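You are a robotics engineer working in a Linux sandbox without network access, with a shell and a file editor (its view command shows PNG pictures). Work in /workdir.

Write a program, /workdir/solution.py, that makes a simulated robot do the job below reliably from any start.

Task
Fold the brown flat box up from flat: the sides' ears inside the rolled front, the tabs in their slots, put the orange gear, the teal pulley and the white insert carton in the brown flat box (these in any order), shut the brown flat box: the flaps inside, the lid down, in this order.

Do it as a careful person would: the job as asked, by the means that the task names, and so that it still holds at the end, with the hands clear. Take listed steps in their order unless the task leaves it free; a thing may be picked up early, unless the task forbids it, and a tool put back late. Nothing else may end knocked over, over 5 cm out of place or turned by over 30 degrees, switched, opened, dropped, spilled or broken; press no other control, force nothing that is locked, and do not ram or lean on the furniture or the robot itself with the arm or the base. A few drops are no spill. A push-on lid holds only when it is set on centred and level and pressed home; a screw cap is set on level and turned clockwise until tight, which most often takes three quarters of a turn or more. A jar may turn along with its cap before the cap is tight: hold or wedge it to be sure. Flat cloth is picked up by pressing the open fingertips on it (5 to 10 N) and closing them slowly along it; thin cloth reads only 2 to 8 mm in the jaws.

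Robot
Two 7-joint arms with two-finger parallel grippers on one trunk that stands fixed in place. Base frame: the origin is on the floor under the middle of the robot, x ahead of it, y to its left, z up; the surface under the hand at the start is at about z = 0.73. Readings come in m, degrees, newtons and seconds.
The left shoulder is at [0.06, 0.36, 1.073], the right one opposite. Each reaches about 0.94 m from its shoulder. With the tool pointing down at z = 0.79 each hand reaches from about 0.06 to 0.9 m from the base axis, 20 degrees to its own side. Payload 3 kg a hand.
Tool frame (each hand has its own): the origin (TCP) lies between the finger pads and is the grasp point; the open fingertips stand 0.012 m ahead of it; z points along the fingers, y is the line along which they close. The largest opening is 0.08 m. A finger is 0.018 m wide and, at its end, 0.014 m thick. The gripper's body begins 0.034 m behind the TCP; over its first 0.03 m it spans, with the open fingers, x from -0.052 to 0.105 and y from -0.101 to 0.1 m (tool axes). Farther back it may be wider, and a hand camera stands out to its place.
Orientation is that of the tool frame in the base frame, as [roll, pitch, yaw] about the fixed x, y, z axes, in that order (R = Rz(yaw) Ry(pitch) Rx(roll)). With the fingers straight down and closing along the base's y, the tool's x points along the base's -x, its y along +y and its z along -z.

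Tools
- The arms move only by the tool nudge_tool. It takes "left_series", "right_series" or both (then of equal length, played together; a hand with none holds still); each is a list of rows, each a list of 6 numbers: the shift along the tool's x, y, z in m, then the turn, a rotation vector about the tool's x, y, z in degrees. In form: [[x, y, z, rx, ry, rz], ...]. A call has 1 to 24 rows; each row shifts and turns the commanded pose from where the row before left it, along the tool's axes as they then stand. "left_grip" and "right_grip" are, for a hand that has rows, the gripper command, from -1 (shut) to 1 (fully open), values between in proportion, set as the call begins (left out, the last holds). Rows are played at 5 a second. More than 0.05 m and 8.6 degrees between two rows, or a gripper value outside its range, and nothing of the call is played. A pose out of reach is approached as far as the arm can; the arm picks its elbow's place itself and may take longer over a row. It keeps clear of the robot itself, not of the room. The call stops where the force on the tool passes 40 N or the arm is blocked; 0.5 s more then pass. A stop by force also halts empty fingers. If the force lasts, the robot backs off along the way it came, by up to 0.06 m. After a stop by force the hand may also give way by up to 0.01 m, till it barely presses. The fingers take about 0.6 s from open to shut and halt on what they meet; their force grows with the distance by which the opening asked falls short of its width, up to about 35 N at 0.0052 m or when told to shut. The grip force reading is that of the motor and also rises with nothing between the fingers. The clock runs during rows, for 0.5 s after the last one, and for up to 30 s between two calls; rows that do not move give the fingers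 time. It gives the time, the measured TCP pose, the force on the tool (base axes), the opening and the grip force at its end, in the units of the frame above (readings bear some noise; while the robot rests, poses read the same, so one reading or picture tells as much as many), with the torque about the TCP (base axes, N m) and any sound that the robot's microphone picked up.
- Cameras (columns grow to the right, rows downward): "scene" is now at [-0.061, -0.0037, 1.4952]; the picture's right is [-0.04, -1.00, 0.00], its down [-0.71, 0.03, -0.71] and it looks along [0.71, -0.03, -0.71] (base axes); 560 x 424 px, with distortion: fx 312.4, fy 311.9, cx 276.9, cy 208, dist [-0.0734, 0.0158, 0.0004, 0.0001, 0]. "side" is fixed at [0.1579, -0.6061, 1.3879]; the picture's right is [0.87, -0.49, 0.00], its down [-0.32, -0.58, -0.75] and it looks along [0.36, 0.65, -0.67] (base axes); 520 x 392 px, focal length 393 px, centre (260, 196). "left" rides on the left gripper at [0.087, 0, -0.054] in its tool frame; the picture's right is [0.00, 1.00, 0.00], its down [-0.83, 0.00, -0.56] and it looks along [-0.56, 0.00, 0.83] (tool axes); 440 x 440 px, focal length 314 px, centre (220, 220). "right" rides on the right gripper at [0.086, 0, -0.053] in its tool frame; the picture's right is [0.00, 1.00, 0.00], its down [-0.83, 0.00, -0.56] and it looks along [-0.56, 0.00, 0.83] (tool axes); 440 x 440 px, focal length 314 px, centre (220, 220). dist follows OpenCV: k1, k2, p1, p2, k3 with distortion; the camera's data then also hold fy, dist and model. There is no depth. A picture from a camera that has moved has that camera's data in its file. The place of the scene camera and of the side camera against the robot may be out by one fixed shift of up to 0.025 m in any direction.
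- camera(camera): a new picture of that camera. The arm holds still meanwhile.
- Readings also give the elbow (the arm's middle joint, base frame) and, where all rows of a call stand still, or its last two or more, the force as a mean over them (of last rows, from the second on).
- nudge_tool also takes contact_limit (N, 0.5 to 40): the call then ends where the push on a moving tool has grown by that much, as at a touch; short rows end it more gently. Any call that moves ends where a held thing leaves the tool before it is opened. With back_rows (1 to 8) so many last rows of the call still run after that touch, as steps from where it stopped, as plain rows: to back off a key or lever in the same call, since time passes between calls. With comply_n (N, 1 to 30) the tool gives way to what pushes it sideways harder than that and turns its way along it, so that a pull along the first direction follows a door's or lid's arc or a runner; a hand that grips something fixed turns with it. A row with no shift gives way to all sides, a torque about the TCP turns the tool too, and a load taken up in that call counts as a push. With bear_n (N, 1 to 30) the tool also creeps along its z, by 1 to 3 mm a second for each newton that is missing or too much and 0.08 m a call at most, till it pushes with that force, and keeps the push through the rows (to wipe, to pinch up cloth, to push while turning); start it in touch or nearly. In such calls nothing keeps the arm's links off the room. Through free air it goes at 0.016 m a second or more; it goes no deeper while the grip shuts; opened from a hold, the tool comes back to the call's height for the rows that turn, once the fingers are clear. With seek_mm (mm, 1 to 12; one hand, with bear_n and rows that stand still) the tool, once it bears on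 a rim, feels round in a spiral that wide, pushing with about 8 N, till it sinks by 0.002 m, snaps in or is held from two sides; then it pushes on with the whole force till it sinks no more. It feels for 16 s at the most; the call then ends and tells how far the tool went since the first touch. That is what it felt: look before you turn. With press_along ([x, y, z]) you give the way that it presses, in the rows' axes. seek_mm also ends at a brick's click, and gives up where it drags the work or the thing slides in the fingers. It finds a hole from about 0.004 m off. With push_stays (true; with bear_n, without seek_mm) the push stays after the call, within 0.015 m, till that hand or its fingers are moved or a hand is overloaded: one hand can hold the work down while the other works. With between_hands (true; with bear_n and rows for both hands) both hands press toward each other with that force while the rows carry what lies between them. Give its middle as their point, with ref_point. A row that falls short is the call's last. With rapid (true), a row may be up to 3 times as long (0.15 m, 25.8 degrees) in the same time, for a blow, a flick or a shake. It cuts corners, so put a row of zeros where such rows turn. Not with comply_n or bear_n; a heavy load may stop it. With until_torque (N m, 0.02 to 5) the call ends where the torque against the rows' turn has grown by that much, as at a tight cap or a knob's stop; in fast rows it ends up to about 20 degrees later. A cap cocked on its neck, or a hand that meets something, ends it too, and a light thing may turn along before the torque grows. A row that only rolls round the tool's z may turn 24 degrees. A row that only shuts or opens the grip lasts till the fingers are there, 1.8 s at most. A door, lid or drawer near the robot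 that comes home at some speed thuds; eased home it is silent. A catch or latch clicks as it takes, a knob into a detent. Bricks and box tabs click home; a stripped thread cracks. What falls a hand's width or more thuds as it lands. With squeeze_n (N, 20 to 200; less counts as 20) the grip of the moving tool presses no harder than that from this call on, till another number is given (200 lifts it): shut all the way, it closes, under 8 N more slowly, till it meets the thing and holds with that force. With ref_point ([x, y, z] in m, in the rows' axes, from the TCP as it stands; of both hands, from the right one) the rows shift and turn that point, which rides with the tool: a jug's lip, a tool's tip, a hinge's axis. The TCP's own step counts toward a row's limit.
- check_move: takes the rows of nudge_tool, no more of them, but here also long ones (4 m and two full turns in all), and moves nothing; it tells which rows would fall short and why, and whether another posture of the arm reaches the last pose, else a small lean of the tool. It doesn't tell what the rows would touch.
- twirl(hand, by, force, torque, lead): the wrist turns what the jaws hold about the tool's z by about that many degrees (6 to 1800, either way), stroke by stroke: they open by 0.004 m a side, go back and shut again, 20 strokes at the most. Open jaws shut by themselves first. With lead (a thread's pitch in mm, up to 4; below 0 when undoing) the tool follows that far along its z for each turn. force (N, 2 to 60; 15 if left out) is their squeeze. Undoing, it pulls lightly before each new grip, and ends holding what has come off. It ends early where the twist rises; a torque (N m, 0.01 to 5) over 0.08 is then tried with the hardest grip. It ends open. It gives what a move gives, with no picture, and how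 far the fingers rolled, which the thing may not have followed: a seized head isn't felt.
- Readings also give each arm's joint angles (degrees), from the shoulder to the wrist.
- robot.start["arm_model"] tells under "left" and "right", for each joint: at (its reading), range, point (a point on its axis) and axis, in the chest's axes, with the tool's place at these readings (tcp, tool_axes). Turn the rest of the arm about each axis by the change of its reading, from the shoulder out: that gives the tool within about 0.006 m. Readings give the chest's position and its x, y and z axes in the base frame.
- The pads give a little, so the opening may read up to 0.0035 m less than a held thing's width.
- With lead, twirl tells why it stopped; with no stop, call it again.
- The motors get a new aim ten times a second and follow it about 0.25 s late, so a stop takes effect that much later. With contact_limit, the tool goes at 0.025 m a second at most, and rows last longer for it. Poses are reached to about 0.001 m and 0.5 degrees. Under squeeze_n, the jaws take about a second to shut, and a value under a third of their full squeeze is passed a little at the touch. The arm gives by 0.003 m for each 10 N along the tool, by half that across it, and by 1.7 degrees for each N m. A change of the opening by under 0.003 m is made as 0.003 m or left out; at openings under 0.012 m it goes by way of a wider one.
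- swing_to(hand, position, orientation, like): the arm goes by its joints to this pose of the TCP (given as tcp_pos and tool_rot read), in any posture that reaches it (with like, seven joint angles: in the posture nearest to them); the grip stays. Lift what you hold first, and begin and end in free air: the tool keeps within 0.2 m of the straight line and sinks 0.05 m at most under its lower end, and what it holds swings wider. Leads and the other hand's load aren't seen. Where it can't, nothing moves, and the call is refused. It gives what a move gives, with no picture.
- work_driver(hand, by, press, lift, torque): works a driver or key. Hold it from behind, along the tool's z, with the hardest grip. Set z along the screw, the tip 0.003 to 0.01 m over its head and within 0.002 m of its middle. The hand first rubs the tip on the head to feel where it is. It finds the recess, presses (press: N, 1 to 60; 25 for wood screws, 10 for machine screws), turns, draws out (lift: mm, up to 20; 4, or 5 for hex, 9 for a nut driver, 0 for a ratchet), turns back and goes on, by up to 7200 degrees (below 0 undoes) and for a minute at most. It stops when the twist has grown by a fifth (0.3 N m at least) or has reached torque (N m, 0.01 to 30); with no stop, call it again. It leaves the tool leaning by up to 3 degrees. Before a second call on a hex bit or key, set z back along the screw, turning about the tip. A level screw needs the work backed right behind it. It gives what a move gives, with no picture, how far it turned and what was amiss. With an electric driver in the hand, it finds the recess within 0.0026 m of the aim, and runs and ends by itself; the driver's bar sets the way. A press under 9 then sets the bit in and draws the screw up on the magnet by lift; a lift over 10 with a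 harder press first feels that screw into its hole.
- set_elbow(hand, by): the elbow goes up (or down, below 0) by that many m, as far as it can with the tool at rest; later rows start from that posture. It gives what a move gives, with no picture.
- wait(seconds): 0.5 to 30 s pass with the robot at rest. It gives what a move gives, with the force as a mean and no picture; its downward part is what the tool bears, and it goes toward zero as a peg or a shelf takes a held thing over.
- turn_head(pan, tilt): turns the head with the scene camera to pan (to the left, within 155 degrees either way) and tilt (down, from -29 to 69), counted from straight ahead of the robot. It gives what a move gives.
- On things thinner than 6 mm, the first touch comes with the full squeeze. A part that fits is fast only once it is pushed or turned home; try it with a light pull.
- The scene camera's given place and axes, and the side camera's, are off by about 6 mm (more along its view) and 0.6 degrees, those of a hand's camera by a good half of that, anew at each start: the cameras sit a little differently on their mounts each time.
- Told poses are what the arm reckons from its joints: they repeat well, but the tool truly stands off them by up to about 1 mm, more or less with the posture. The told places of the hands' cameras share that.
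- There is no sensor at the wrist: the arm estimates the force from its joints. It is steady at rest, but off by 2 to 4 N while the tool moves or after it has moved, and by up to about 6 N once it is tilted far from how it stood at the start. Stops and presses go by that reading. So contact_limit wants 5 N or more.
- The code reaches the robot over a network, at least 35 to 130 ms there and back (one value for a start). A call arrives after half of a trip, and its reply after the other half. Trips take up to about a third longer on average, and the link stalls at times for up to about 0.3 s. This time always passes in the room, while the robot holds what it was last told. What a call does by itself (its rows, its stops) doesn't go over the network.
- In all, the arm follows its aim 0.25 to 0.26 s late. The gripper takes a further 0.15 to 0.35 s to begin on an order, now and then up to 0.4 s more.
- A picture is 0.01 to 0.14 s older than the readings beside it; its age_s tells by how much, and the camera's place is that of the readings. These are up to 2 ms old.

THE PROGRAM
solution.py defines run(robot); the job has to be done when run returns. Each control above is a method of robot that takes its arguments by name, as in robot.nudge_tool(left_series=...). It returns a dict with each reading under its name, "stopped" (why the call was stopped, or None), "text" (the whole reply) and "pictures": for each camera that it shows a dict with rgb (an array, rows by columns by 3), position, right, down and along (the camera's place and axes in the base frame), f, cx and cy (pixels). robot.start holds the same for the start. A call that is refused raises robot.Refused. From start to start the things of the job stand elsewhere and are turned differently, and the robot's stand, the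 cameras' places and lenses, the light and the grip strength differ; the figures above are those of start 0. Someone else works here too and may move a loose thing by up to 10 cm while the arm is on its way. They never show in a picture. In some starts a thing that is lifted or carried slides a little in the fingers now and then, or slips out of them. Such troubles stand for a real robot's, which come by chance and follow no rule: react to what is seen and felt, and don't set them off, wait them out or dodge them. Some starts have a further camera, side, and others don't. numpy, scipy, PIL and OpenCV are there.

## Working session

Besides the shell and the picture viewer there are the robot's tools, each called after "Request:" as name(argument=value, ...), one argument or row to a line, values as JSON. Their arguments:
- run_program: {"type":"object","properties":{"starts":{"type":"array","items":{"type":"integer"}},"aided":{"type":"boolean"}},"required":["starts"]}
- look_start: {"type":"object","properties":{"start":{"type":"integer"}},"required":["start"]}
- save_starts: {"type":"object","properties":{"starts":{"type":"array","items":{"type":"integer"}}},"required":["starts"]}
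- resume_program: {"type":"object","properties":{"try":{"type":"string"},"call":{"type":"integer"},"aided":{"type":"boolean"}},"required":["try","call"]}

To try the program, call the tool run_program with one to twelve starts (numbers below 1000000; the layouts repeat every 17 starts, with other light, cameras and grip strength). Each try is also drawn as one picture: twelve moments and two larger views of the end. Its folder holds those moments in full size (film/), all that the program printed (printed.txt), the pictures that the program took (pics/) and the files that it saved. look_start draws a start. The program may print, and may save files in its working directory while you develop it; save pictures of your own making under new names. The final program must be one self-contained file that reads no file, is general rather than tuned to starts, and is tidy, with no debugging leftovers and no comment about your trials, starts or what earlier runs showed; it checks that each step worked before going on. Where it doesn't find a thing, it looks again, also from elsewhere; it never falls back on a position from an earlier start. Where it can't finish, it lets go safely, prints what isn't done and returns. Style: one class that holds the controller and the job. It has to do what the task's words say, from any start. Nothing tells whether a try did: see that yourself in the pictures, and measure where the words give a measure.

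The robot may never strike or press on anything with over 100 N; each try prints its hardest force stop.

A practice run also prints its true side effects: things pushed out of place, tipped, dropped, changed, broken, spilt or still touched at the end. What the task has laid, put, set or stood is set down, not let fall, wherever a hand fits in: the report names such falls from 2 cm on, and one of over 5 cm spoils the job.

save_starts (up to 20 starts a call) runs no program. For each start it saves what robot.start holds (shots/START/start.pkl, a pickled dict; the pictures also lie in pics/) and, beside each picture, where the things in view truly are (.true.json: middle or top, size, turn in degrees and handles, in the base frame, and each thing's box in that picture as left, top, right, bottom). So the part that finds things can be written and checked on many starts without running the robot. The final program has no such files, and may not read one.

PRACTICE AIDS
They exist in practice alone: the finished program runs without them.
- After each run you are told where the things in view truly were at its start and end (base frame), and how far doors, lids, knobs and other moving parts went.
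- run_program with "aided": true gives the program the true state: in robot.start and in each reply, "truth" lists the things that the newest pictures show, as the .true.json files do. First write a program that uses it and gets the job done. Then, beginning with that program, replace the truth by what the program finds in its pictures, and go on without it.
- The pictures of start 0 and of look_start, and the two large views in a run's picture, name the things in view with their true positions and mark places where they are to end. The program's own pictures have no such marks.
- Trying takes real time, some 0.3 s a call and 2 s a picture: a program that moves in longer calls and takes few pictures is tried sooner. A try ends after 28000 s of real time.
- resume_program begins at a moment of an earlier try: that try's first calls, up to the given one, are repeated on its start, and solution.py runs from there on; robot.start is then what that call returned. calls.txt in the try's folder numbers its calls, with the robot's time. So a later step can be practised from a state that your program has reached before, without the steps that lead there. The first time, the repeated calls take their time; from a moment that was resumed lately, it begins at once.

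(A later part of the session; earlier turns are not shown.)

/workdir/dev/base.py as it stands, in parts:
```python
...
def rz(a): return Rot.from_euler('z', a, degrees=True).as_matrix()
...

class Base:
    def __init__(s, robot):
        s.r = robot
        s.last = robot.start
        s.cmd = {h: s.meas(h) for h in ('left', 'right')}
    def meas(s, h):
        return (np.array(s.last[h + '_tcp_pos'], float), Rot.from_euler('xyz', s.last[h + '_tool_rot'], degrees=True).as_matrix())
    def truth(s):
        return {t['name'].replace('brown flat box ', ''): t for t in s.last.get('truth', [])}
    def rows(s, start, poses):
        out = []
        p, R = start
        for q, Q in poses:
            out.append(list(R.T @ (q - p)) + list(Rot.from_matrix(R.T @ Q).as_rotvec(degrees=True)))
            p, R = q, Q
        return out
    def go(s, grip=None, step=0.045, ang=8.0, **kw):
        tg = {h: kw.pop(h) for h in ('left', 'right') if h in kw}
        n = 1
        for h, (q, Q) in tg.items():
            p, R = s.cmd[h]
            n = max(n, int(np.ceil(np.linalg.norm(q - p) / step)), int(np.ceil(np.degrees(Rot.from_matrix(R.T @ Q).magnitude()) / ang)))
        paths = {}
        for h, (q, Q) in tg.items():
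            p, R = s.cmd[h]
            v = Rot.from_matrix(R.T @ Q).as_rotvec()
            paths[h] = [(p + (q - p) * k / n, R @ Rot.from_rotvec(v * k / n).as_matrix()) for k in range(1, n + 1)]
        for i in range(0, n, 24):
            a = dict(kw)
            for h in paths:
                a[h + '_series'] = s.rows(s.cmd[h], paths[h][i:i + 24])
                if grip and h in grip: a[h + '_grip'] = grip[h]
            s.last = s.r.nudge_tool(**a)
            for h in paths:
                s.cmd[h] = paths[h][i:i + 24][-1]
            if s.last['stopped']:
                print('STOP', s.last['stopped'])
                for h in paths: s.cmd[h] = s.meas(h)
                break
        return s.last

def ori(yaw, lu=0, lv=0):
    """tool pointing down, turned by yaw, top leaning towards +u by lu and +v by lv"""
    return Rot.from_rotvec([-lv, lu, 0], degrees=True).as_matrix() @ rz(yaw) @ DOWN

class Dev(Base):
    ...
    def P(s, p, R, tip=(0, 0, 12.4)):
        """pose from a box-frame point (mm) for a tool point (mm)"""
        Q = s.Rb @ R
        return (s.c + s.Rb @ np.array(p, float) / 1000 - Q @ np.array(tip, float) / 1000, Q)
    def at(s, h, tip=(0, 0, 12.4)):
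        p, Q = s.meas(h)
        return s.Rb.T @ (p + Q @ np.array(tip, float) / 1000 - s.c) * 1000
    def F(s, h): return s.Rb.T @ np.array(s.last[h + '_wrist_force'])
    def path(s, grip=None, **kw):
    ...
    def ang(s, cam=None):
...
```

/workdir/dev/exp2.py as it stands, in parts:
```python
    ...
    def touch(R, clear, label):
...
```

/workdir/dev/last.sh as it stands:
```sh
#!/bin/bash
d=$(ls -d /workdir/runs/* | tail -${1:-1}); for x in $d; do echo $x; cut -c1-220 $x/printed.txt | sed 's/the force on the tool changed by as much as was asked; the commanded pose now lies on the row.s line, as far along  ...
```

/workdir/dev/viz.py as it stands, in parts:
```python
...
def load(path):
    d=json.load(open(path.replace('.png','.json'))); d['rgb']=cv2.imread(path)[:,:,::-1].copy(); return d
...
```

Request:
run_program(
  starts=[11],
  aided=true,
)

```text
start 11: the program ran to its end; ended at 58 s after 39 calls; force stops 0; side effects: parts box is still touched; picture: runs/006_start11/film.png
truly, at the start (base frame, m): brown flat box middle [0.605, -0.07, 0.731], turned -174.0 degrees; orange gear middle [0.524, 0.178, 0.741], turned 11.0 degrees; brown flat box inside top [0.605, -0.072, 0.733], turned -174.0 degrees; teal pulley middle [0.607, 0.193, 0.74], turned 3.0 degrees; white insert carton middle [0.776, 0.18, 0.74], turned -62.0 degrees; brown flat box back wall middle [0.617, -0.182, 0.731], turned to -0.0 degrees (shut 90.0, open 0.0); brown flat box right back ear middle [0.506, -0.194, 0.731], turned to 0.0 degrees (shut 90.0, open 0.0); brown flat box right side middle [0.493, -0.083, 0.731], turned to 0.0 degrees (shut 90.0, open 0.0); brown flat box lid middle [0.629, -0.288, 0.731], turned to 0.0 degrees (shut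 90.0, open 0.0); brown flat box right lid wing middle [0.528, -0.303, 0.731], turned to 0.0 degrees (shut 90.0, open 0.0); brown flat box left back ear middle [0.729, -0.169, 0.731], turned to 0.0 degrees (shut 90.0, open 0.0); brown flat box left side middle [0.716, -0.058, 0.731], turned to 0.0 degrees (shut 90.0, open 0.0); brown flat box left lid wing middle [0.731, -0.28, 0.731], turned to 0.0 degrees (shut 90.0, open 0.0); brown flat box front wall middle [0.593, 0.041, 0.731], turned to -0.0 degrees (shut 90.0, open 0.0); brown flat box inner wall middle [0.586, 0.098, 0.731], turned to -0.0 degrees (shut 90.0, open 0.0); brown flat box right front ear middle [0.481, 0.029, 0.731], turned to -0.0 degrees (shut 90.0, open 0.0)
truly, at the end (base frame, m): brown flat box middle [0.607, -0.071, 0.731], turned -174.0 degrees; orange gear middle [0.524, 0.178, 0.741], turned 11.0 degrees; brown flat box inside top [0.607, -0.073, 0.733], turned -174.0 degrees; teal pulley middle [0.607, 0.193, 0.74], turned 3.0 degrees; white insert carton middle [0.776, 0.18, 0.74], turned -62.0 degrees; brown flat box back wall middle [0.619, -0.183, 0.731], turned to 0.0 degrees (shut 90.0, open 0.0); brown flat box left side middle [0.718, -0.059, 0.732], turned to 0.0 degrees (shut 90.0, open 0.0); brown flat box right side middle [0.495, -0.084, 0.732], turned to 0.0 degrees (shut 90.0, open 0.0); brown flat box front wall middle [0.594, 0.04, 0.732], turned to 0.0 degrees (shut 90.0, open 0.0); brown flat box wall top middle [0.591, 0.069, 0.732], turned to -0.0 degrees (shut 90.0, open 0.0); brown flat box left back ear middle [0.731, -0.17, 0.732], turned to 0.0 degrees (shut 90.0, open 0.0); brown flat box right back ear middle [0.508, -0.195, 0.732], turned to 0.0 degrees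 (shut 90.0, open 0.0); brown flat box left front ear middle [0.706, 0.053, 0.732], turned to 0.0 degrees (shut 90.0, open 0.0); brown flat box right front ear middle [0.483, 0.028, 0.732], turned to 0.0 degrees (shut 90.0, open 0.0); brown flat box inner wall middle [0.588, 0.097, 0.732], turned to -0.0 degrees (shut 90.0, open 0.0); brown flat box lid middle [0.631, -0.289, 0.731], turned to -0.0 degrees (shut 90.0, open 0.0)
truly, parts that move: brown flat box back wall turns from 90 (shut) to 0 (open) degrees: -0 at the start, -0 to -0 on the way, 0 at the end; brown flat box right back ear turns from 90 (shut) to 0 (open) degrees: 0 at the start, 0 to 0 on the way, 0 at the end; brown flat box right side turns from 90 (shut) to 0 (open) degrees: 0 at the start, 0 to 0 on the way, 0 at the end; brown flat box lid turns from 90 (shut) to 0 (open) degrees: 0 at the start, 0 to 0 on the way, -0 at the end; brown flat box right lid wing turns from 90 (shut) to 0 (open) degrees: 0 at the start, 0 to 0 on the way, 0 at the end; brown flat box left back ear turns from 90 (shut) to 0 (open) degrees: 0 at the start, 0 to 0 on the way, 0 at the end; brown flat box left side turns from 90 (shut) to 0 (open) degrees: 0 at the start, 0 to 0 on the way, 0 at the end; brown flat box left lid wing turns from 90 (shut) to 0 (open) degrees: 0 at the start, 0 to 0 on the way, 0 at the end
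e tool changed by as much as was asked; the commanded pose now lies on the row's line, as far along as the tool got
[-0.4 -0.8  3.5] [ 1.1 -1.   0.2] [4.0, 66.9, 44.4, 81.6, -47.4, 55.6, -113.9]
[ 0.6 -1.9  3. ] [-4.   1.8 18.9]
z0 37.81058262491032
-143 [-144.5  -19.2   51.1] [-1.7  0.1 -0.3] [ 0.7 -1.9  3. ]  | box [ 0.9 -1.1  1. ] -174.0 tilt 0
-139 [-144.2  -18.9   51.1] [-1.7  0.1 -0.3] [ 0.7 -1.9  3. ]  | box [ 0.9 -1.1  1. ] -174.0 tilt 0
-138 [-144.2  -18.9   51.1] [-1.6  0.1 -0.4] [ 0.7 -1.9  3. ]  | box [ 0.9 -1.1  1. ] -174.0 tilt 0
-137 [-144.2  -18.9   51.1] [-1.6  0.1 -0.3] [ 0.7 -1.9  3. ]  | box [ 0.9 -1.1  1. ] -174.0 tilt 0
-136 [-144.2  -18.9   51.1] [-1.6  0.1 -0.3] [ 0.8 -1.9  3. ]  | box [ 0.9 -1.1  1. ] -174.0 tilt 0
-135 [-144.2  -18.9   51.1] [-1.6  0.1 -0.3] [ 0.8 -1.9  3. ]  | box [ 0.9 -1.1  1. ] -174.0 tilt 0
1 [-144.2  -18.9   51.1] [-1.6  0.1 -0.3]  | box [ 0.9 -1.1  1. ] -174.0 tilt 0
2 [-144.2  -18.9   51.1] [-1.6 -0.  -0.3]  | box [ 0.9 -1.1  1. ] -174.0 tilt 0
3 [-144.2  -18.9   51.1] [-1.6  0.1 -0.3]  | box [ 0.9 -1.1  1. ] -174.0 tilt 0
4 [-144.2  -18.9   51.1] [-1.6  0.1 -0.3]  | box [ 0.9 -1.1  1. ] -174.0 tilt 0
6 [-144.2  -18.9   51.1] [-1.6  0.1 -0.3]  | box [ 0.9 -1.1  1. ] -174.0 tilt 0
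10 [-144.2  -18.9   51.1] [-1.6  0.1 -0.3]  | box [ 1.9 -1.2  1. ] -174.0 tilt 0
15 [-144.2  -18.9   51.1] [-1.6  0.1 -0.3]  | box [ 1.9 -1.2  1. ] -174.0 tilt 0
20 [-144.2  -18.9   51.1] [-1.5  0.1 -0.3]  | box [ 1.9 -1.2  1. ] -174.0 tilt 0
30 [-144.2  -19.    51.1] [-1.5  0.2 -0.3]  | box [ 1.9 -1.2  1. ] -174.0 tilt 0
40 [-144.2  -18.9   51.1] [-1.5  0.1 -0.4]  | box [ 1.9 -1.2  1. ] -174.0 tilt 0
held 50 [-144.2  -18.9   51.1] [-1.5  0.1 -0.4]  | box [ 1.9 -1.2  1. ] -174.0 tilt 0
  free [-1.6  0.1 -0.4]  | box [ 1.9 -1.2  1. ] -174.0 tilt 0
  later [-1.6  0.1 -0.3]  | box [ 1.9 -1.2  1. ] -174.0 tilt 0
held 70 [-144.2  -18.9   51.1] [-1.6  0.1 -0.4]  | box [ 1.9 -1.2  1. ] -174.0 tilt 0
  free [-0.3  0.5 -0.2]  | box [ 1.9 -1.2  1. ] -174.0 tilt 0
  later [-0.4  0.4 -0.3]  | box [ 1.9 -1.2  1. ] -174.0 tilt 0
held 90 [-149.1  -19.4   51.2] [-0.4  0.4 -0.3]  | box [ 1.9 -1.2  1. ] -174.0 tilt 0
  free [-0.4 -0.2 -0.8]  | box [ 1.9 -1.2  1. ] -174.0 tilt 0
  later [-0.4 -0.2 -0.9]  | box [ 1.9 -1.2  1. ] -174.0 tilt 0
held 105 [-171.7  -18.8   55. ] [-1.2 -0.1 -1.1]  | box [ 1.9 -1.2  1. ] -174.0 tilt 0
  free [ 1.9  0.4 -0.8]  | box [ 1.9 -1.2  1. ] -174.0 tilt 0
  later [-0.8 -0.1 -0.3]  | box [ 1.9 -1.2  1. ] -174.0 tilt 0
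```

```bash
cd /workdir; dev/last.sh | head -18
```

```text
/workdir/runs/006_start11
STOP stopped in row 5 (left hand): touch
[-0.4 -0.8  3.5] [ 1.1 -1.   0.2] [4.0, 66.9, 44.4, 81.6, -47.4, 55.6, -113.9]
[ 0.6 -1.9  3. ] [-4.   1.8 18.9]
z0 37.81058262491032
-143 [-144.5  -19.2   51.1] [-1.7  0.1 -0.3] [ 0.7 -1.9  3. ]  | box [ 0.9 -1.1  1. ] -174.0 tilt 0
-139 [-144.2  -18.9   51.1] [-1.7  0.1 -0.3] [ 0.7 -1.9  3. ]  | box [ 0.9 -1.1  1. ] -174.0 tilt 0
-138 [-144.2  -18.9   51.1] [-1.6  0.1 -0.4] [ 0.7 -1.9  3. ]  | box [ 0.9 -1.1  1. ] -174.0 tilt 0
-137 [-144.2  -18.9   51.1] [-1.6  0.1 -0.3] [ 0.7 -1.9  3. ]  | box [ 0.9 -1.1  1. ] -174.0 tilt 0
-136 [-144.2  -18.9   51.1] [-1.6  0.1 -0.3] [ 0.8 -1.9  3. ]  | box [ 0.9 -1.1  1. ] -174.0 tilt 0
-135 [-144.2  -18.9   51.1] [-1.6  0.1 -0.3] [ 0.8 -1.9  3. ]  | box [ 0.9 -1.1  1. ] -174.0 tilt 0
1 [-144.2  -18.9   51.1] [-1.6  0.1 -0.3]  | box [ 0.9 -1.1  1. ] -174.0 tilt 0
2 [-144.2  -18.9   51.1] [-1.6 -0.  -0.3]  | box [ 0.9 -1.1  1. ] -174.0 tilt 0
3 [-144.2  -18.9   51.1] [-1.6  0.1 -0.3]  | box [ 0.9 -1.1  1. ] -174.0 tilt 0
4 [-144.2  -18.9   51.1] [-1.6  0.1 -0.3]  | box [ 0.9 -1.1  1. ] -174.0 tilt 0
6 [-144.2  -18.9   51.1] [-1.6  0.1 -0.3]  | box [ 0.9 -1.1  1. ] -174.0 tilt 0
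10 [-144.2  -18.9   51.1] [-1.6  0.1 -0.3]  | box [ 1.9 -1.2  1. ] -174.0 tilt 0
15 [-144.2  -18.9   51.1] [-1.6  0.1 -0.3]  | box [ 1.9 -1.2  1. ] -174.0 tilt 0
```

```bash
cd /workdir; cat > dev/exp4.py <<'EOF'
def run(robot):
    b = Dev(robot)
    b.c=np.array([0.55,0,0.80]); b.Rb=np.eye(3)
    b.go(left=b.P((0,100,100),ori(-90)),right=b.P((0,-250,100),ori(90)),grip={'left':-1,'right':-1})
    out=open('log.txt','w')
    def probe(label,RL,RR,far,near=(0,0,0)):
        b.go(right=b.P((-50,-300,50),RR))
        b.go(left=b.P((0,0,0),RL))
        far=np.array(far,float)
        b.go(right=b.P(far,RR))
        poses=[b.P(far*(1-k/24),RR) for k in range(1,25)]
        r=robot.check_move(right_series=b.rows(b.cmd['right'],poses))
        out.write(label+'\n'+r['text']+'\n'+str({k:v for k,v in r.items() if k not in('text','truth')})+'\n')
        r=b.path(right=poses)
        out.write('   MOVE '+str({k:v for k,v in r.items() if k not in b.r.start})+'\n')
        print(label,b.at('right'),r['left_joint angles'],r['right_joint angles'])
        b.cmd['right']=b.meas('right')
        robot.camera(camera='side')
        b.go(right=b.P(far,RR))
    probe('flat-flat',ori(-90),ori(90),(0,-240,0))
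    probe('flat-flat lean 15',ori(-90,0,15),ori(90,0,-15),(0,-240,0))
    probe('flat-flat lean 30',ori(-90,0,30),ori(90,0,-30),(0,-240,0))
    probe('flat-flat lean 0/30',ori(-90,0,0),ori(90,0,-30),(0,-240,0))
    probe('end-end',ori(0),ori(0),(0,-240,0))
    probe('end-end 25',ori(0,0,25),ori(0,0,-25),(0,-240,0))
    probe('flat30-end0',ori(-90,0,30),ori(0,0,0),(0,-240,0))
EOF
cat dev/base.py dev/exp4.py > solution.py
```

```text
(no output)
```

Request:
run_program(
  starts=[11],
)

```text
start 11: the program crashed; ended at 0 s after 0 calls; force stops 0; side effects: none; picture: runs/007_start11/film.png
truly, at the start (base frame, m): brown flat box middle [0.605, -0.07, 0.731], turned -174.0 degrees; orange gear middle [0.524, 0.178, 0.741], turned 11.0 degrees; brown flat box inside top [0.605, -0.072, 0.733], turned -174.0 degrees; teal pulley middle [0.607, 0.193, 0.74], turned 3.0 degrees; white insert carton middle [0.776, 0.18, 0.74], turned -62.0 degrees; brown flat box back wall middle [0.617, -0.182, 0.731], turned to -0.0 degrees (shut 90.0, open 0.0); brown flat box right back ear middle [0.506, -0.194, 0.731], turned to 0.0 degrees (shut 90.0, open 0.0); brown flat box right side middle [0.493, -0.083, 0.731], turned to 0.0 degrees (shut 90.0, open 0.0); brown flat box lid middle [0.629, -0.288, 0.731], turned to 0.0 degrees (shut 90.0, open 0.0); brown flat box right lid wing middle [0.528, -0.303, 0.731], turned to 0.0 degrees (shut 90.0, open 0.0); brown flat box left back ear middle [0.729, -0.169, 0.731], turned to 0.0 degrees (shut 90.0, open 0.0); brown flat box left side middle [0.716, -0.058, 0.731], turned to 0.0 degrees (shut 90.0, open 0.0); brown flat box left lid wing middle [0.731, -0.28, 0.731], turned to 0.0 degrees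 (shut 90.0, open 0.0); brown flat box front wall middle [0.593, 0.041, 0.731], turned to -0.0 degrees (shut 90.0, open 0.0); brown flat box inner wall middle [0.586, 0.098, 0.731], turned to -0.0 degrees (shut 90.0, open 0.0); brown flat box right front ear middle [0.481, 0.029, 0.731], turned to -0.0 degrees (shut 90.0, open 0.0)
truly, at the end (base frame, m): brown flat box middle [0.605, -0.07, 0.731], turned -174.0 degrees; orange gear middle [0.524, 0.178, 0.741], turned 11.0 degrees; brown flat box inside top [0.605, -0.072, 0.733], turned -174.0 degrees; teal pulley middle [0.607, 0.193, 0.74], turned 3.0 degrees; white insert carton middle [0.776, 0.18, 0.74], turned -62.0 degrees; brown flat box back wall middle [0.617, -0.182, 0.731], turned to -0.0 degrees (shut 90.0, open 0.0); brown flat box right back ear middle [0.506, -0.194, 0.731], turned to 0.0 degrees (shut 90.0, open 0.0); brown flat box right side middle [0.493, -0.083, 0.731], turned to 0.0 degrees (shut 90.0, open 0.0); brown flat box lid middle [0.629, -0.288, 0.731], turned to 0.0 degrees (shut 90.0, open 0.0); brown flat box right lid wing middle [0.528, -0.303, 0.731], turned to 0.0 degrees (shut 90.0, open 0.0); brown flat box left back ear middle [0.729, -0.169, 0.731], turned to 0.0 degrees (shut 90.0, open 0.0); brown flat box left side middle [0.716, -0.058, 0.731], turned to 0.0 degrees (shut 90.0, open 0.0); brown flat box left lid wing middle [0.731, -0.28, 0.731], turned to 0.0 degrees (shut 90.0, open 0.0); brown flat box front wall middle [0.593, 0.041, 0.731], turned to -0.0 degrees (shut 90.0, open 0.0); brown flat box inner wall middle [0.586, 0.098, 0.731], turned to -0.0 degrees (shut 90.0, open 0.0); brown flat box right front ear middle [0.481, 0.029, 0.731], turned to -0.0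 degrees (shut 90.0, open 0.0)
truly, parts that move: brown flat box back wall turns from 90 (shut) to 0 (open) degrees: -0 at the start, -0 to -0 on the way, -0 at the end; brown flat box right back ear turns from 90 (shut) to 0 (open) degrees: 0 at the start, 0 to 0 on the way, 0 at the end; brown flat box right side turns from 90 (shut) to 0 (open) degrees: 0 at the start, 0 to 0 on the way, 0 at the end; brown flat box lid turns from 90 (shut) to 0 (open) degrees: 0 at the start, 0 to 0 on the way, 0 at the end; brown flat box right lid wing turns from 90 (shut) to 0 (open) degrees: 0 at the start, 0 to 0 on the way, 0 at the end; brown flat box left back ear turns from 90 (shut) to 0 (open) degrees: 0 at the start, 0 to 0 on the way, 0 at the end; brown flat box left side turns from 90 (shut) to 0 (open) degrees: 0 at the start, 0 to 0 on the way, 0 at the end; brown flat box left lid wing turns from 90 (shut) to 0 (open) degrees: 0 at the start, 0 to 0 on the way, 0 at the end
Traceback (most recent call last):
  File "solution.py", line 97, in run
    b = Dev(robot)
  File "solution.py", line 59, in __init__
    s.frame()
    ~~~~~~~^^
  File "solution.py", line 62, in frame
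    c = np.array(T['brown flat box']['centre']); c[2] = 0.73
                 ~^^^^^^^^^^^^^^^^^^
KeyError: 'brown flat box'
```

```bash
cd /workdir; d=$(ls -d runs/* | tail -1); ls $d; cut -c1-700 $d/log.txt | head -30
```

```text
film
film.png
pics
printed.txt
solution.pycut: runs/007_start11/log.txt: No such file or directory
```

Request:
run_program(
  starts=[11],
  aided=true,
)

```text
start 11: the program ran to its end; ended at 87 s after 50 calls; force stops 4, the hardest at 51 N; side effects: none; picture: runs/008_start11/film.png
truly, at the start (base frame, m): brown flat box middle [0.605, -0.07, 0.731], turned -174.0 degrees; orange gear middle [0.524, 0.178, 0.741], turned 11.0 degrees; brown flat box inside top [0.605, -0.072, 0.733], turned -174.0 degrees; teal pulley middle [0.607, 0.193, 0.74], turned 3.0 degrees; white insert carton middle [0.776, 0.18, 0.74], turned -62.0 degrees; brown flat box back wall middle [0.617, -0.182, 0.731], turned to -0.0 degrees (shut 90.0, open 0.0); brown flat box right back ear middle [0.506, -0.194, 0.731], turned to 0.0 degrees (shut 90.0, open 0.0); brown flat box right side middle [0.493, -0.083, 0.731], turned to 0.0 degrees (shut 90.0, open 0.0); brown flat box lid middle [0.629, -0.288, 0.731], turned to 0.0 degrees (shut 90.0, open 0.0); brown flat box right lid wing middle [0.528, -0.303, 0.731], turned to 0.0 degrees (shut 90.0, open 0.0); brown flat box left back ear middle [0.729, -0.169, 0.731], turned to 0.0 degrees (shut 90.0, open 0.0); brown flat box left side middle [0.716, -0.058, 0.731], turned to 0.0 degrees (shut 90.0, open 0.0); brown flat box left lid wing middle [0.731, -0.28, 0.731], turned to 0.0 degrees (shut 90.0, open 0.0); brown flat box front wall middle [0.593, 0.041, 0.731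], turned to -0.0 degrees (shut 90.0, open 0.0); brown flat box inner wall middle [0.586, 0.098, 0.731], turned to -0.0 degrees (shut 90.0, open 0.0); brown flat box right front ear middle [0.481, 0.029, 0.731], turned to -0.0 degrees (shut 90.0, open 0.0)
truly, at the end (base frame, m): brown flat box middle [0.605, -0.07, 0.731], turned -174.0 degrees; orange gear middle [0.524, 0.178, 0.741], turned 11.0 degrees; brown flat box inside top [0.605, -0.072, 0.733], turned -174.0 degrees; teal pulley middle [0.607, 0.193, 0.74], turned 3.0 degrees; white insert carton middle [0.776, 0.18, 0.74], turned -62.0 degrees; brown flat box wall top middle [0.589, 0.07, 0.731], turned to -0.0 degrees (shut 90.0, open 0.0); brown flat box inner wall middle [0.586, 0.098, 0.731], turned to -0.0 degrees (shut 90.0, open 0.0); brown flat box front wall middle [0.593, 0.041, 0.731], turned to -0.0 degrees (shut 90.0, open 0.0); brown flat box right back ear middle [0.506, -0.194, 0.731], turned to 0.0 degrees (shut 90.0, open 0.0); brown flat box right front ear middle [0.481, 0.029, 0.731], turned to -0.0 degrees (shut 90.0, open 0.0); brown flat box back wall middle [0.617, -0.182, 0.731], turned to -0.0 degrees (shut 90.0, open 0.0); brown flat box right lid wing middle [0.528, -0.303, 0.731], turned to 0.0 degrees (shut 90.0, open 0.0); brown flat box lid middle [0.629, -0.288, 0.731], turned to 0.0 degrees (shut 90.0, open 0.0); brown flat box left front ear middle [0.704, 0.054, 0.731], turned to -0.0 degrees (shut 90.0, open 0.0); brown flat box right side middle [0.493, -0.083, 0.731], turned to 0.0 degrees (shut 90.0, open 0.0); brown flat box left side middle [0.716, -0.058, 0.731], turned to 0.0 degrees (shut 90.0, open 0.0)
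truly, parts that move: brown flat box back wall turns from 90 (shut) to 0 (open) degrees: -0 at the start, -0 to -0 on the way, -0 at the end; brown flat box right back ear turns from 90 (shut) to 0 (open) degrees: 0 at the start, 0 to 0 on the way, 0 at the end; brown flat box right side turns from 90 (shut) to 0 (open) degrees: 0 at the start, 0 to 0 on the way, 0 at the end; brown flat box lid turns from 90 (shut) to 0 (open) degrees: 0 at the start, 0 to 0 on the way, 0 at the end; brown flat box right lid wing turns from 90 (shut) to 0 (open) degrees: 0 at the start, 0 to 0 on the way, 0 at the end; brown flat box left back ear turns from 90 (shut) to 0 (open) degrees: 0 at the start, 0 to 0 on the way, 0 at the end; brown flat box left side turns from 90 (shut) to 0 (open) degrees: 0 at the start, 0 to 0 on the way, 0 at the end; brown flat box left lid wing turns from 90 (shut) to 0 (open) degrees: 0 at the start, 0 to 0 on the way, 0 at the end
flat-flat [   0.2 -102.7    0. ] [24.4, 33.3, 11.6, 113.9, -11.2, 33.8, -46.5] [-1.3, 29.8, 27.3, 124.8, -26.1, 30.9, -44.3]
STOP stopped in row 22 (right hand): the force on the tool passed its limit at 46 N (the readings are from after the stop) (hand on the other arm); the commanded pose is now the measured one
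flat-flat lean 15 [  3.8 -49.1  -1.3] [4.2, 34.5, 27.9, 122.4, 3.0, 17.7, -65.9] [-19.7, 42.1, 45.3, 124.0, -33.1, 21.4, -43.2]
flat-flat lean 30 [ 2.5 -5.6  0.7] [-17.8, 44.3, 46.9, 126.0, 9.5, 9.2, -82.4] [-21.1, 48.8, 48.8, 124.0, -23.3, 11.7, -54.0]
STOP stopped in row 24 (right hand): the force on the tool passed its limit at 45 N (the readings are from after the stop) (hand on the other arm); the commanded pose is now the measured one
flat-flat lean 0/30 [  2.3 -26.6   0.7] [17.2, 32.1, 14.8, 118.9, -5.3, 26.8, -55.3] [-25.9, 49.6, 50.6, 126.4, -23.1, 11.0, -57.1]
STOP stopped in row 13 (right hand): the force on the tool passed its limit at 51 N (the readings are from after the stop) (hand on the other arm); the commanded pose is now the measured one
end-end [   4.5 -140.8   -0.6] [30.1, 30.5, 1.2, 120.6, 17.5, 25.1, 16.7] [-35.8, 45.3, 56.8, 124.9, -57.6, 41.8, 61.7]
STOP stopped in row 23 (right hand): the force on the tool passed its limit at 44 N (the readings are from after the stop) (hand on the other arm); the commanded pose is now the measured one
end-end 25 [  5.  -43.8  -0. ] [-9.4, 36.5, 36.4, 123.5, 53.4, 18.1, -29.9] [-34.2, 56.5, 55.7, 124.1, -51.2, 18.9, 54.4]
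flat30-end0 [  5.9 -14.4  -3. ] [-35.0, 51.8, 56.1, 127.5, 25.3, 10.6, -107.7] [-17.0, 51.3, 53.8, 111.9, -56.0, 46.4, 69.3]
```

```bash
cd /workdir; d=$(ls -d runs/* | tail -1); ls $d; cut -c1-600 $d/log.txt | head -30
```

```text
calls.txt
film
film.png
log.txt
pics
printed.txt
solution.py
flat-flat
right hand would fall short: row 15, 16, 17, 18, 19, 20, 21, 22, 23, 24 (row 15: the arm would meet the other arm; short by 0.01 m and 0.0 degrees; no clear posture reaches the last pose from here)
{'stopped': None, 'right hand would fall short': 'row 15, 16, 17, 18, 19, 20, 21, 22, 23, 24 (row 15: the arm would meet the other arm; short by 0.01 m and 0.0 degrees; no clear posture reaches the last pose from here)', 'pictures': {}}
   MOVE {'right hand out of reach, approached as far as the arm can': 'row 15 (row 15: the arm would meet the other arm; short by 0.01 m and 0.0 degrees)', "right joints allow a turn about the tool's z of": [0.0, -190.0]}
flat-flat lean 15
right hand would fall short: row 24 (row 24: the arm would meet the other arm; short by 0.006 m and 0.0 degrees; no clear posture reaches the last pose from here; it does with the tool turned by [0.0, -15.0, -4.0] degrees about the base axes)
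{'stopped': None, 'right hand would fall short': 'row 24 (row 24: the arm would meet the other arm; short by 0.006 m and 0.0 degrees; no clear posture reaches the last pose from here; it does with the tool turned by [0.0, -15.0, -4.0] degrees about the base axes)', 'pictures': {}}
   MOVE {"right joints allow a turn about the tool's z of": [140.0, -190.0], 'stops so far': '1, the hardest at 46 N', 'stopped in row 22 (right hand)': 'the force on the tool passed its limit at 46 N (the readings are from after the stop) (hand on the other arm); the commanded pose is now the measured one'}
flat-flat lean 30
every row is in reach
{'stopped': None, 'every row is in reach': '', 'pictures': {}}
   MOVE {"right joints allow a turn about the tool's z of": [150.0, -180.0], 'stops so far': '1, the hardest at 46 N'}
flat-flat lean 0/30
every row is in reach
{'stopped': None, 'every row is in reach': '', 'pictures': {}}
   MOVE {"right joints allow a turn about the tool's z of": [130.0, -180.0], 'stops so far': '2, the hardest at 46 N', 'stopped in row 24 (right hand)': 'the force on the tool passed its limit at 45 N (the readings are from after the stop) (hand on the other arm); the commanded pose is now the measured one'}
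end-end
right hand would fall short: row 20, 21, 22, 23, 24 (row 20: the arm would meet the other arm; short by 0.007 m and 0.0 degrees; no clear posture reaches the last pose from here)
{'stopped': None, 'right hand would fall short': 'row 20, 21, 22, 23, 24 (row 20: the arm would meet the other arm; short by 0.007 m and 0.0 degrees; no clear posture reaches the last pose from here)', 'pictures': {}}
   MOVE {"right joints allow a turn about the tool's z of": [110.0, -280.0], 'stops so far': '3, the hardest at 51 N', 'stopped in row 13 (right hand)': 'the force on the tool passed its limit at 51 N (the readings are from after the stop) (hand on the other arm); the commanded pose is now the measured one'}
end-end 25
every row is in reach
{'stopped': None, 'every row is in reach': '', 'pictures': {}}
   MOVE {"right joints allow a turn about the tool's z of": [140.0, -270.0], 'stops so far': '4, the hardest at 51 N', 'stopped in row 23 (right hand)': 'the force on the tool passed its limit at 44 N (the readings are from after the stop) (hand on the other arm); the commanded pose is now the measured one'}
flat30-end0
every row is in reach
{'stopped': None, 'every row is in reach': '', 'pictures': {}}
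   MOVE {"right joints allow a turn about the tool's z of": [90.0, -280.0], 'stops so far': '4, the hardest at 51 N'}
```

```bash
cd /workdir
python3 - <<'EOF'
s=open('/workdir/dev/base.py').read()
s=s.replace("""            if s.last['stopped']:
                print('STOP', s.last['stopped'])
                for h in paths: s.cmd[h] = s.meas(h)
                break
""","""            if s.after(paths): break
""")
s=s.replace("""    def truth(s):""","""    def after(s, hands):
        why = s.last['stopped']
        short = [k for k in s.last if 'out of reach' in k]
        for k in short: log('SHORT', k[:5], s.last[k])
        if why: log('STOP', why[:32], 'touch' if 'as was asked' in why else why[32:150])
        if why or short:
            for h in hands: s.cmd[h] = s.meas(h)
        return bool(why or short)
    def truth(s):""")
s=s.replace("class Base:","""LOG = open('log.txt', 'w', buffering=1)
def log(*a): print(*a, file=LOG)

class Base:""")
open('/workdir/dev/base.py','w').write(s)
EOF
cat > dev/last.sh <<'EOF'
#!/bin/bash
d=$(ls -d /workdir/runs/* | tail -${1:-1}); for x in $d; do echo $x; cut -c1-220 $x/log.txt; done
EOF
cat > dev/exp3.py <<'EOF'
def run(robot):
    b = Dev(robot)
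    H,M='right','left'
    RH=ori(180,20,0); RR=ori(0,-3,0)
    tip=(-8.8,0,12.4); V=0
    b.go(**{H:b.P((60,-60,200),ori(90)),M:b.P((-165,V+50,120),RR,tip)},grip={H:1,M:-1})
    b.go(**{H:b.P((-10,0,15),RH)})
    b.go(**{H:b.P((-10,0,-5),RH)},contact_limit=5,step=0.005)
    b.go(**{H:(b.cmd[H][0]+b.cmd[H][1][:,2]*0.008,b.cmd[H][1])})
    log(b.at(H),b.F(H))
    b.go(**{M:b.P((-143,V,8),RR,tip)})
    b.go(**{M:b.P((-143,V,-5),RR,tip)},contact_limit=5,step=0.005)
    z0=b.at(M,tip)[2]; log('z0',z0)
    for u in [-139,-137,-136,-135]:
        b.go(**{M:b.P((u,V,z0+0.3),RR,tip)}); log(u,b.at(M,tip),b.F(M),b.at(H),b.ang())
    for a in [1,2,3,4,6,10,15,20,30,40]:
        r=48.5
        b.go(**{M:b.P((-86.5-r*np.cos(np.radians(a)),V,z0+0.3+r*np.sin(np.radians(a))),RR,tip)}); log(a,b.at(M,tip),b.F(M),b.ang())
    robot.camera(camera='side')
    def push(a,r=42):
        A=np.radians(a)
        return b.P((-86.5-r*np.cos(A)-1.5*np.sin(A),V,1.5+r*np.sin(A)-1.5*np.cos(A)),ori(0,-min(max(a-40,3),25)),tip)
    cur=40
    for top in [50,70,90,110,130]:
        b.path(**{M:[push(a) for a in np.arange(cur,top+1,5)]})
        log('held',top,b.at(M,tip),b.F(M),b.ang('scene'))
        cur=max(top-70,15)
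        b.path(**{M:[push(a) for a in np.arange(top,cur-1,-5)]})
        log('  free',b.F(M),b.ang())
        b.last=robot.wait(seconds=5); log('  later',b.F(M),b.ang())
EOF
cat dev/base.py dev/exp3.py > solution.py
```

```text
(no output)
```

Request:
run_program(
  starts=[3],
  aided=true,
)

```text
start 3: the program ran to its end; ended at 83 s after 41 calls; force stops 0; side effects: parts box is still touched; picture: runs/009_start3/film.png
truly, at the start (base frame, m): brown flat box middle [0.608, -0.079, 0.731], turned 143.0 degrees; orange gear middle [0.515, 0.188, 0.741], turned -88.0 degrees; brown flat box inside top [0.607, -0.08, 0.733], turned 143.0 degrees; teal pulley middle [0.63, 0.188, 0.74], turned 60.0 degrees; white insert carton middle [0.724, 0.17, 0.74], turned -111.0 degrees; brown flat box back wall middle [0.541, -0.169, 0.731], turned to -0.0 degrees (shut 90.0, open 0.0); brown flat box lid middle [0.476, -0.254, 0.731], turned to -0.0 degrees (shut 90.0, open 0.0); brown flat box right back ear middle [0.452, -0.101, 0.731], turned to 0.0 degrees (shut 90.0, open 0.0); brown flat box right lid wing middle [0.393, -0.196, 0.731], turned to 0.0 degrees (shut 90.0, open 0.0); brown flat box left back ear middle [0.63, -0.236, 0.731], turned to 0.0 degrees (shut 90.0, open 0.0); brown flat box left lid wing middle [0.556, -0.318, 0.731], turned to 0.0 degrees (shut 90.0, open 0.0); brown flat box right side middle [0.519, -0.012, 0.731], turned to 0.0 degrees (shut 90.0, open 0.0); brown flat box left side middle [0.698, -0.146, 0.731], turned to -0.0 degrees (shut 90.0, open 0.0); brown flat box lid flap middle [0.415, -0.336, 0.731], turned to 0.0 degrees (shut 90.0, open 0.0); brown flat box front wall middle [0.676,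 0.011, 0.731], turned to -0.0 degrees (shut 90.0, open 0.0); brown flat box right front ear middle [0.586, 0.078, 0.731], turned to -0.0 degrees (shut 90.0, open 0.0)
truly, at the end (base frame, m): brown flat box middle [0.611, -0.08, 0.731], turned 143.0 degrees; orange gear middle [0.515, 0.188, 0.741], turned -88.0 degrees; brown flat box inside top [0.61, -0.081, 0.733], turned 143.0 degrees; teal pulley middle [0.63, 0.188, 0.74], turned 60.0 degrees; white insert carton middle [0.724, 0.17, 0.74], turned -111.0 degrees; brown flat box right side middle [0.522, -0.012, 0.732], turned to 0.1 degrees (shut 90.0, open 0.0); brown flat box back wall middle [0.543, -0.169, 0.731], turned to -0.0 degrees (shut 90.0, open 0.0); brown flat box front wall middle [0.679, 0.01, 0.732], turned to 0.0 degrees (shut 90.0, open 0.0); brown flat box right back ear middle [0.454, -0.101, 0.732], turned to -0.0 degrees (shut 90.0, open 0.0); brown flat box left side middle [0.7, -0.148, 0.732], turned to 0.0 degrees (shut 90.0, open 0.0); brown flat box right front ear middle [0.59, 0.078, 0.732], turned to 0.0 degrees (shut 90.0, open 0.0); brown flat box wall top middle [0.697, 0.033, 0.732], turned to -0.0 degrees (shut 90.0, open 0.0); brown flat box left back ear middle [0.632, -0.236, 0.732], turned to 0.0 degrees (shut 90.0, open 0.0); brown flat box left front ear middle [0.768, -0.058, 0.732], turned to 0.0 degrees (shut 90.0, open 0.0); brown flat box inner wall middle [0.714, 0.055, 0.732], turned to -0.0 degrees (shut 90.0, open 0.0); brown flat box lid middle [0.478, -0.254, 0.731], turned to 0.0 degrees (shut 90.0, open 0.0)
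truly, parts that move: brown flat box back wall turns from 90 (shut) to 0 (open) degrees: -0 at the start, -0 to -0 on the way, -0 at the end; brown flat box lid turns from 90 (shut) to 0 (open) degrees: -0 at the start, -0 to -0 on the way, 0 at the end; brown flat box right back ear turns from 90 (shut) to 0 (open) degrees: 0 at the start, 0 to 0 on the way, -0 at the end; brown flat box right lid wing turns from 90 (shut) to 0 (open) degrees: 0 at the start, 0 to 0 on the way, 0 at the end; brown flat box left back ear turns from 90 (shut) to 0 (open) degrees: 0 at the start, 0 to 0 on the way, 0 at the end; brown flat box left lid wing turns from 90 (shut) to 0 (open) degrees: 0 at the start, 0 to 0 on the way, 0 at the end; brown flat box right side turns from 90 (shut) to 0 (open) degrees: 0 at the start, 0 to 0.1 on the way, 0.1 at the end; brown flat box left side turns from 90 (shut) to 0 (open) degrees: -0 at the start, -0 to -0 on the way, 0 at the end
```

```bash
cd /workdir; dev/last.sh
```

```text
/workdir/runs/009_start3
STOP stopped in row 4 (right hand): t touch
[-9.2  0.6  5.6] [ 3.3 -2.9 13.9]
STOP stopped in row 3 (left hand): th touch
z0 1.3775690443733613
-139 [-138.5    0.5    1.6] [-0.3 -1.4  1.5] [-9.3  0.5  5.9]  | box [0. 0. 1.] 143.0 tilt 0
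-137 [-136.6   -0.     1.4] [-1.1 -1.4  0.7] [-9.1  0.6  5.9]  | box [0. 0. 1.] 143.0 tilt 0
-136 [-135.2   -0.1    1.3] [-1.7 -1.2  1.2] [-9.1  0.6  5.9]  | box [ 1.4 -0.2  1. ] 143.0 tilt 0
-135 [-134.6    0.5    1.5] [-1.1 -1.3  1.7] [-9.2  0.6  5.9]  | box [2.2 0.4 1. ] 143.0 tilt 0
1 [-134.6    0.2    2.5] [-0.7 -1.3  1.3]  | box [2.2 0.4 1. ] 143.0 tilt 0
2 [-134.7    0.3    2.4] [-0.7 -1.2  1.3]  | box [2.2 0.4 1. ] 143.0 tilt 0
3 [-134.7    0.4    3.5] [-0.4 -1.3  0.9]  | box [2.2 0.4 1. ] 143.0 tilt 0
4 [-134.7    0.3    4.5] [-0.7 -1.   0.9]  | box [2.2 0.4 1. ] 143.0 tilt 0
6 [-134.7    0.5    6.9] [-0.8 -1.   0.4]  | box [2.2 0.4 1. ] 143.0 tilt 0
10 [-133.2    0.3    9.9] [-0.8 -0.9  0.9]  | box [2.2 0.4 1. ] 143.0 tilt 0
15 [-132.8    0.5   14. ] [-1.1 -1.5  0.3]  | box [2.2 0.4 1. ] 143.0 tilt 0
20 [-131.2    0.    17.4] [-0.5 -0.6 -0.2]  | box [2.2 0.4 1. ] 143.0 tilt 0
30 [-127.8    0.2   25.4] [-0.7  0.6 -0.1]  | box [2.2 0.4 1. ] 143.0 tilt 0
40 [-122.6    0.4   32.9] [-0.7 -0.5 -0.1]  | box [2.2 0.4 1. ] 143.0 tilt 0
held 50 [-114.     0.3   32.5] [ 0.7 -0.3 -0.9]  | box [2.2 0.4 2. ] 143.0 tilt 0
  free [ 0.7 -0.8  1.7]  | box [2.2 0.4 1. ] 143.0 tilt 0
  later [ 1.  -0.9  1.6]  | box [2.2 0.4 1. ] 143.0 tilt 0
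held 70 [-101.1    0.1   40. ] [-0.6  0.1  1.2]  | box [2.2 0.4 1. ] 143.0 tilt 0
  free [ 1.1 -1.8  2.8]  | box [2.2 0.4 1. ] 143.0 tilt 0
  later [ 1.2 -1.9  2.8]  | box [2.2 0.4 1. ] 143.0 tilt 0
held 90 [-87.4   0.1  42.4] [-1.   0.3  0.9]  | box [3. 1. 1.] 143.0 tilt 0
  free [ 0.  -1.2  1.9]  | box [3. 1. 1.] 143.0 tilt 0
  later [ 0.1 -1.   1.9]  | box [3. 1. 1.] 143.0 tilt 0
held 110 [-73.3   0.4  40.5] [0.1 1.  0.7]  | box [3. 1. 1.] 143.0 tilt 0
  free [1.3 0.1 2.1]  | box [3. 1. 1.] 143.0 tilt 0
  later [0.7 0.  1.3]  | box [3. 1. 1.] 143.0 tilt 0
held 130 [-59.5   0.1  33.6] [-0.4  0.3  1.3]  | box [3. 1. 1.] 143.0 tilt 0
  free [ 1.4  0.2 -0.2]  | box [3. 1. 1.] 143.0 tilt 0
  later [ 1.2 -0.3 -0.5]  | box [3. 1. 1.] 143.0 tilt 0
```

```bash
cd /workdir; cat > dev/exp5.py <<'EOF'
def run(robot):
    b = Dev(robot)
    H,M='right','left'
    RH=ori(180,10,0); RR=ori(0,-2,0)
    tip=(-8.8,0,12.4); V=0
    b.go(**{H:b.P((60,-60,200),ori(90)),M:b.P((-165,V+50,120),RR,tip)},grip={H:1,M:-1})
    b.go(**{H:b.P((20,0,15),RH)})
    b.go(**{H:b.P((20,0,-5),RH)},contact_limit=5,step=0.005)
    b.go(**{H:(b.cmd[H][0]+b.cmd[H][1][:,2]*0.010,b.cmd[H][1])})
    log(b.at(H),b.F(H))
    b.go(**{M:b.P((-143,V,8),RR,tip)})
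    b.go(**{M:b.P((-143,V,-5),RR,tip)},contact_limit=5,step=0.005)
    z0=b.at(M,tip)[2]; log('z0',z0)
    for u in [-139,-137,-135,-133,-131,-129,-124]:
        b.go(**{M:b.P((u,V,z0+0.3),RR,tip)}); log(u,b.at(M,tip),b.F(M),b.at(H),b.F(H),b.ang())
    for k in range(3):
        b.last=robot.wait(seconds=1); log('w',b.at(M,tip),b.F(M),b.at(H),b.F(H),b.ang())
    b.go(**{M:b.P((-110,V,z0+0.3),RR,tip)},contact_limit=8); log('cl',b.at(M,tip),b.F(M),b.at(H),b.F(H),b.ang())
    b.go(**{M:b.P((-170,V,100),RR,tip)})
    for d in [(5,0),(5,0),(20,0),(0,20),(-30,-20)]:
        b.go(**{H:(b.cmd[H][0]+b.Rb@np.array([*d,0])/1000,b.cmd[H][1])},step=0.004); log('drag',d,b.at(H),b.F(H),b.ang())
    for k in range(3):
        p,Q=b.cmd[H]
        b.go(**{H:(p,rz(10)@Q)},ang=2); log('turn',b.at(H),b.F(H),b.last[H+'_ft_torque'],b.ang())
EOF
cat dev/base.py dev/exp5.py > solution.py
```

```text
(no output)
```

Request:
run_program(
  starts=[3],
  aided=true,
)

```text
start 3: the program ran to its end; ended at 37 s after 26 calls; force stops 0; side effects: none; picture: runs/010_start3/film.png
truly, at the start (base frame, m): brown flat box middle [0.608, -0.079, 0.731], turned 143.0 degrees; orange gear middle [0.515, 0.188, 0.741], turned -88.0 degrees; brown flat box inside top [0.607, -0.08, 0.733], turned 143.0 degrees; teal pulley middle [0.63, 0.188, 0.74], turned 60.0 degrees; white insert carton middle [0.724, 0.17, 0.74], turned -111.0 degrees; brown flat box back wall middle [0.541, -0.169, 0.731], turned to -0.0 degrees (shut 90.0, open 0.0); brown flat box lid middle [0.476, -0.254, 0.731], turned to -0.0 degrees (shut 90.0, open 0.0); brown flat box right back ear middle [0.452, -0.101, 0.731], turned to 0.0 degrees (shut 90.0, open 0.0); brown flat box right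 lid wing middle [0.393, -0.196, 0.731], turned to 0.0 degrees (shut 90.0, open 0.0); brown flat box left back ear middle [0.63, -0.236, 0.731], turned to 0.0 degrees (shut 90.0, open 0.0); brown flat box left lid wing middle [0.556, -0.318, 0.731], turned to 0.0 degrees (shut 90.0, open 0.0); brown flat box right side middle [0.519, -0.012, 0.731], turned to 0.0 degrees (shut 90.0, open 0.0); brown flat box left side middle [0.698, -0.146, 0.731], turned to -0.0 degrees (shut 90.0, open 0.0); brown flat box lid flap middle [0.415, -0.336, 0.731], turned to 0.0 degrees (shut 90.0, open 0.0); brown flat box front wall middle [0.676, 0.011, 0.731], turned to -0.0 degrees (shut 90.0, open 0.0); brown flat box right front ear middle [0.586, 0.078, 0.731], turned to -0.0 degrees (shut 90.0, open 0.0)
truly, at the end (base frame, m): brown flat box middle [0.625, -0.091, 0.731], turned 141.0 degrees; orange gear middle [0.515, 0.188, 0.741], turned -88.0 degrees; brown flat box inside top [0.624, -0.092, 0.733], turned 141.0 degrees; teal pulley middle [0.63, 0.188, 0.74], turned 60.0 degrees; white insert carton middle [0.724, 0.17, 0.74], turned -111.0 degrees; brown flat box left side middle [0.712, -0.161, 0.732], turned to 0.0 degrees (shut 90.0, open 0.0); brown flat box back wall middle [0.555, -0.178, 0.731], turned to -0.0 degrees (shut 90.0, open 0.0); brown flat box front wall middle [0.695, -0.003, 0.731], turned to 0.0 degrees (shut 90.0, open 0.0); brown flat box right side middle [0.537, -0.021, 0.732], turned to 0.2 degrees (shut 90.0, open 0.0); brown flat box wall top middle [0.713, 0.02, 0.732], turned to 0.0 degrees (shut 90.0, open 0.0); brown flat box left back ear middle [0.642, -0.248, 0.732], turned to 0.0 degrees (shut 90.0, open 0.0); brown flat box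 left front ear middle [0.782, -0.073, 0.732], turned to 0.0 degrees (shut 90.0, open 0.0); brown flat box right back ear middle [0.467, -0.108, 0.732], turned to 0.0 degrees (shut 90.0, open 0.0); brown flat box right front ear middle [0.607, 0.067, 0.732], turned to 0.0 degrees (shut 90.0, open 0.0); brown flat box inner wall middle [0.731, 0.042, 0.732], turned to 0.0 degrees (shut 90.0, open 0.0); brown flat box lid middle [0.488, -0.262, 0.731], turned to -0.0 degrees (shut 90.0, open 0.0)
truly, parts that move: brown flat box back wall turns from 90 (shut) to 0 (open) degrees: -0 at the start, -0 to -0 on the way, -0 at the end; brown flat box lid turns from 90 (shut) to 0 (open) degrees: -0 at the start, -0 to -0 on the way, -0 at the end; brown flat box right back ear turns from 90 (shut) to 0 (open) degrees: 0 at the start, 0 to 0 on the way, 0 at the end; brown flat box right lid wing turns from 90 (shut) to 0 (open) degrees: 0 at the start, 0 to 0 on the way, 0 at the end; brown flat box left back ear turns from 90 (shut) to 0 (open) degrees: 0 at the start, 0 to 0 on the way, 0 at the end; brown flat box left lid wing turns from 90 (shut) to 0 (open) degrees: 0 at the start, 0 to 0 on the way, 0 at the end; brown flat box right side turns from 90 (shut) to 0 (open) degrees: 0 at the start, 0 to 0.3 on the way, 0.2 at the end; brown flat box left side turns from 90 (shut) to 0 (open) degrees: -0 at the start, -0 to -0 on the way, 0 at the end
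```

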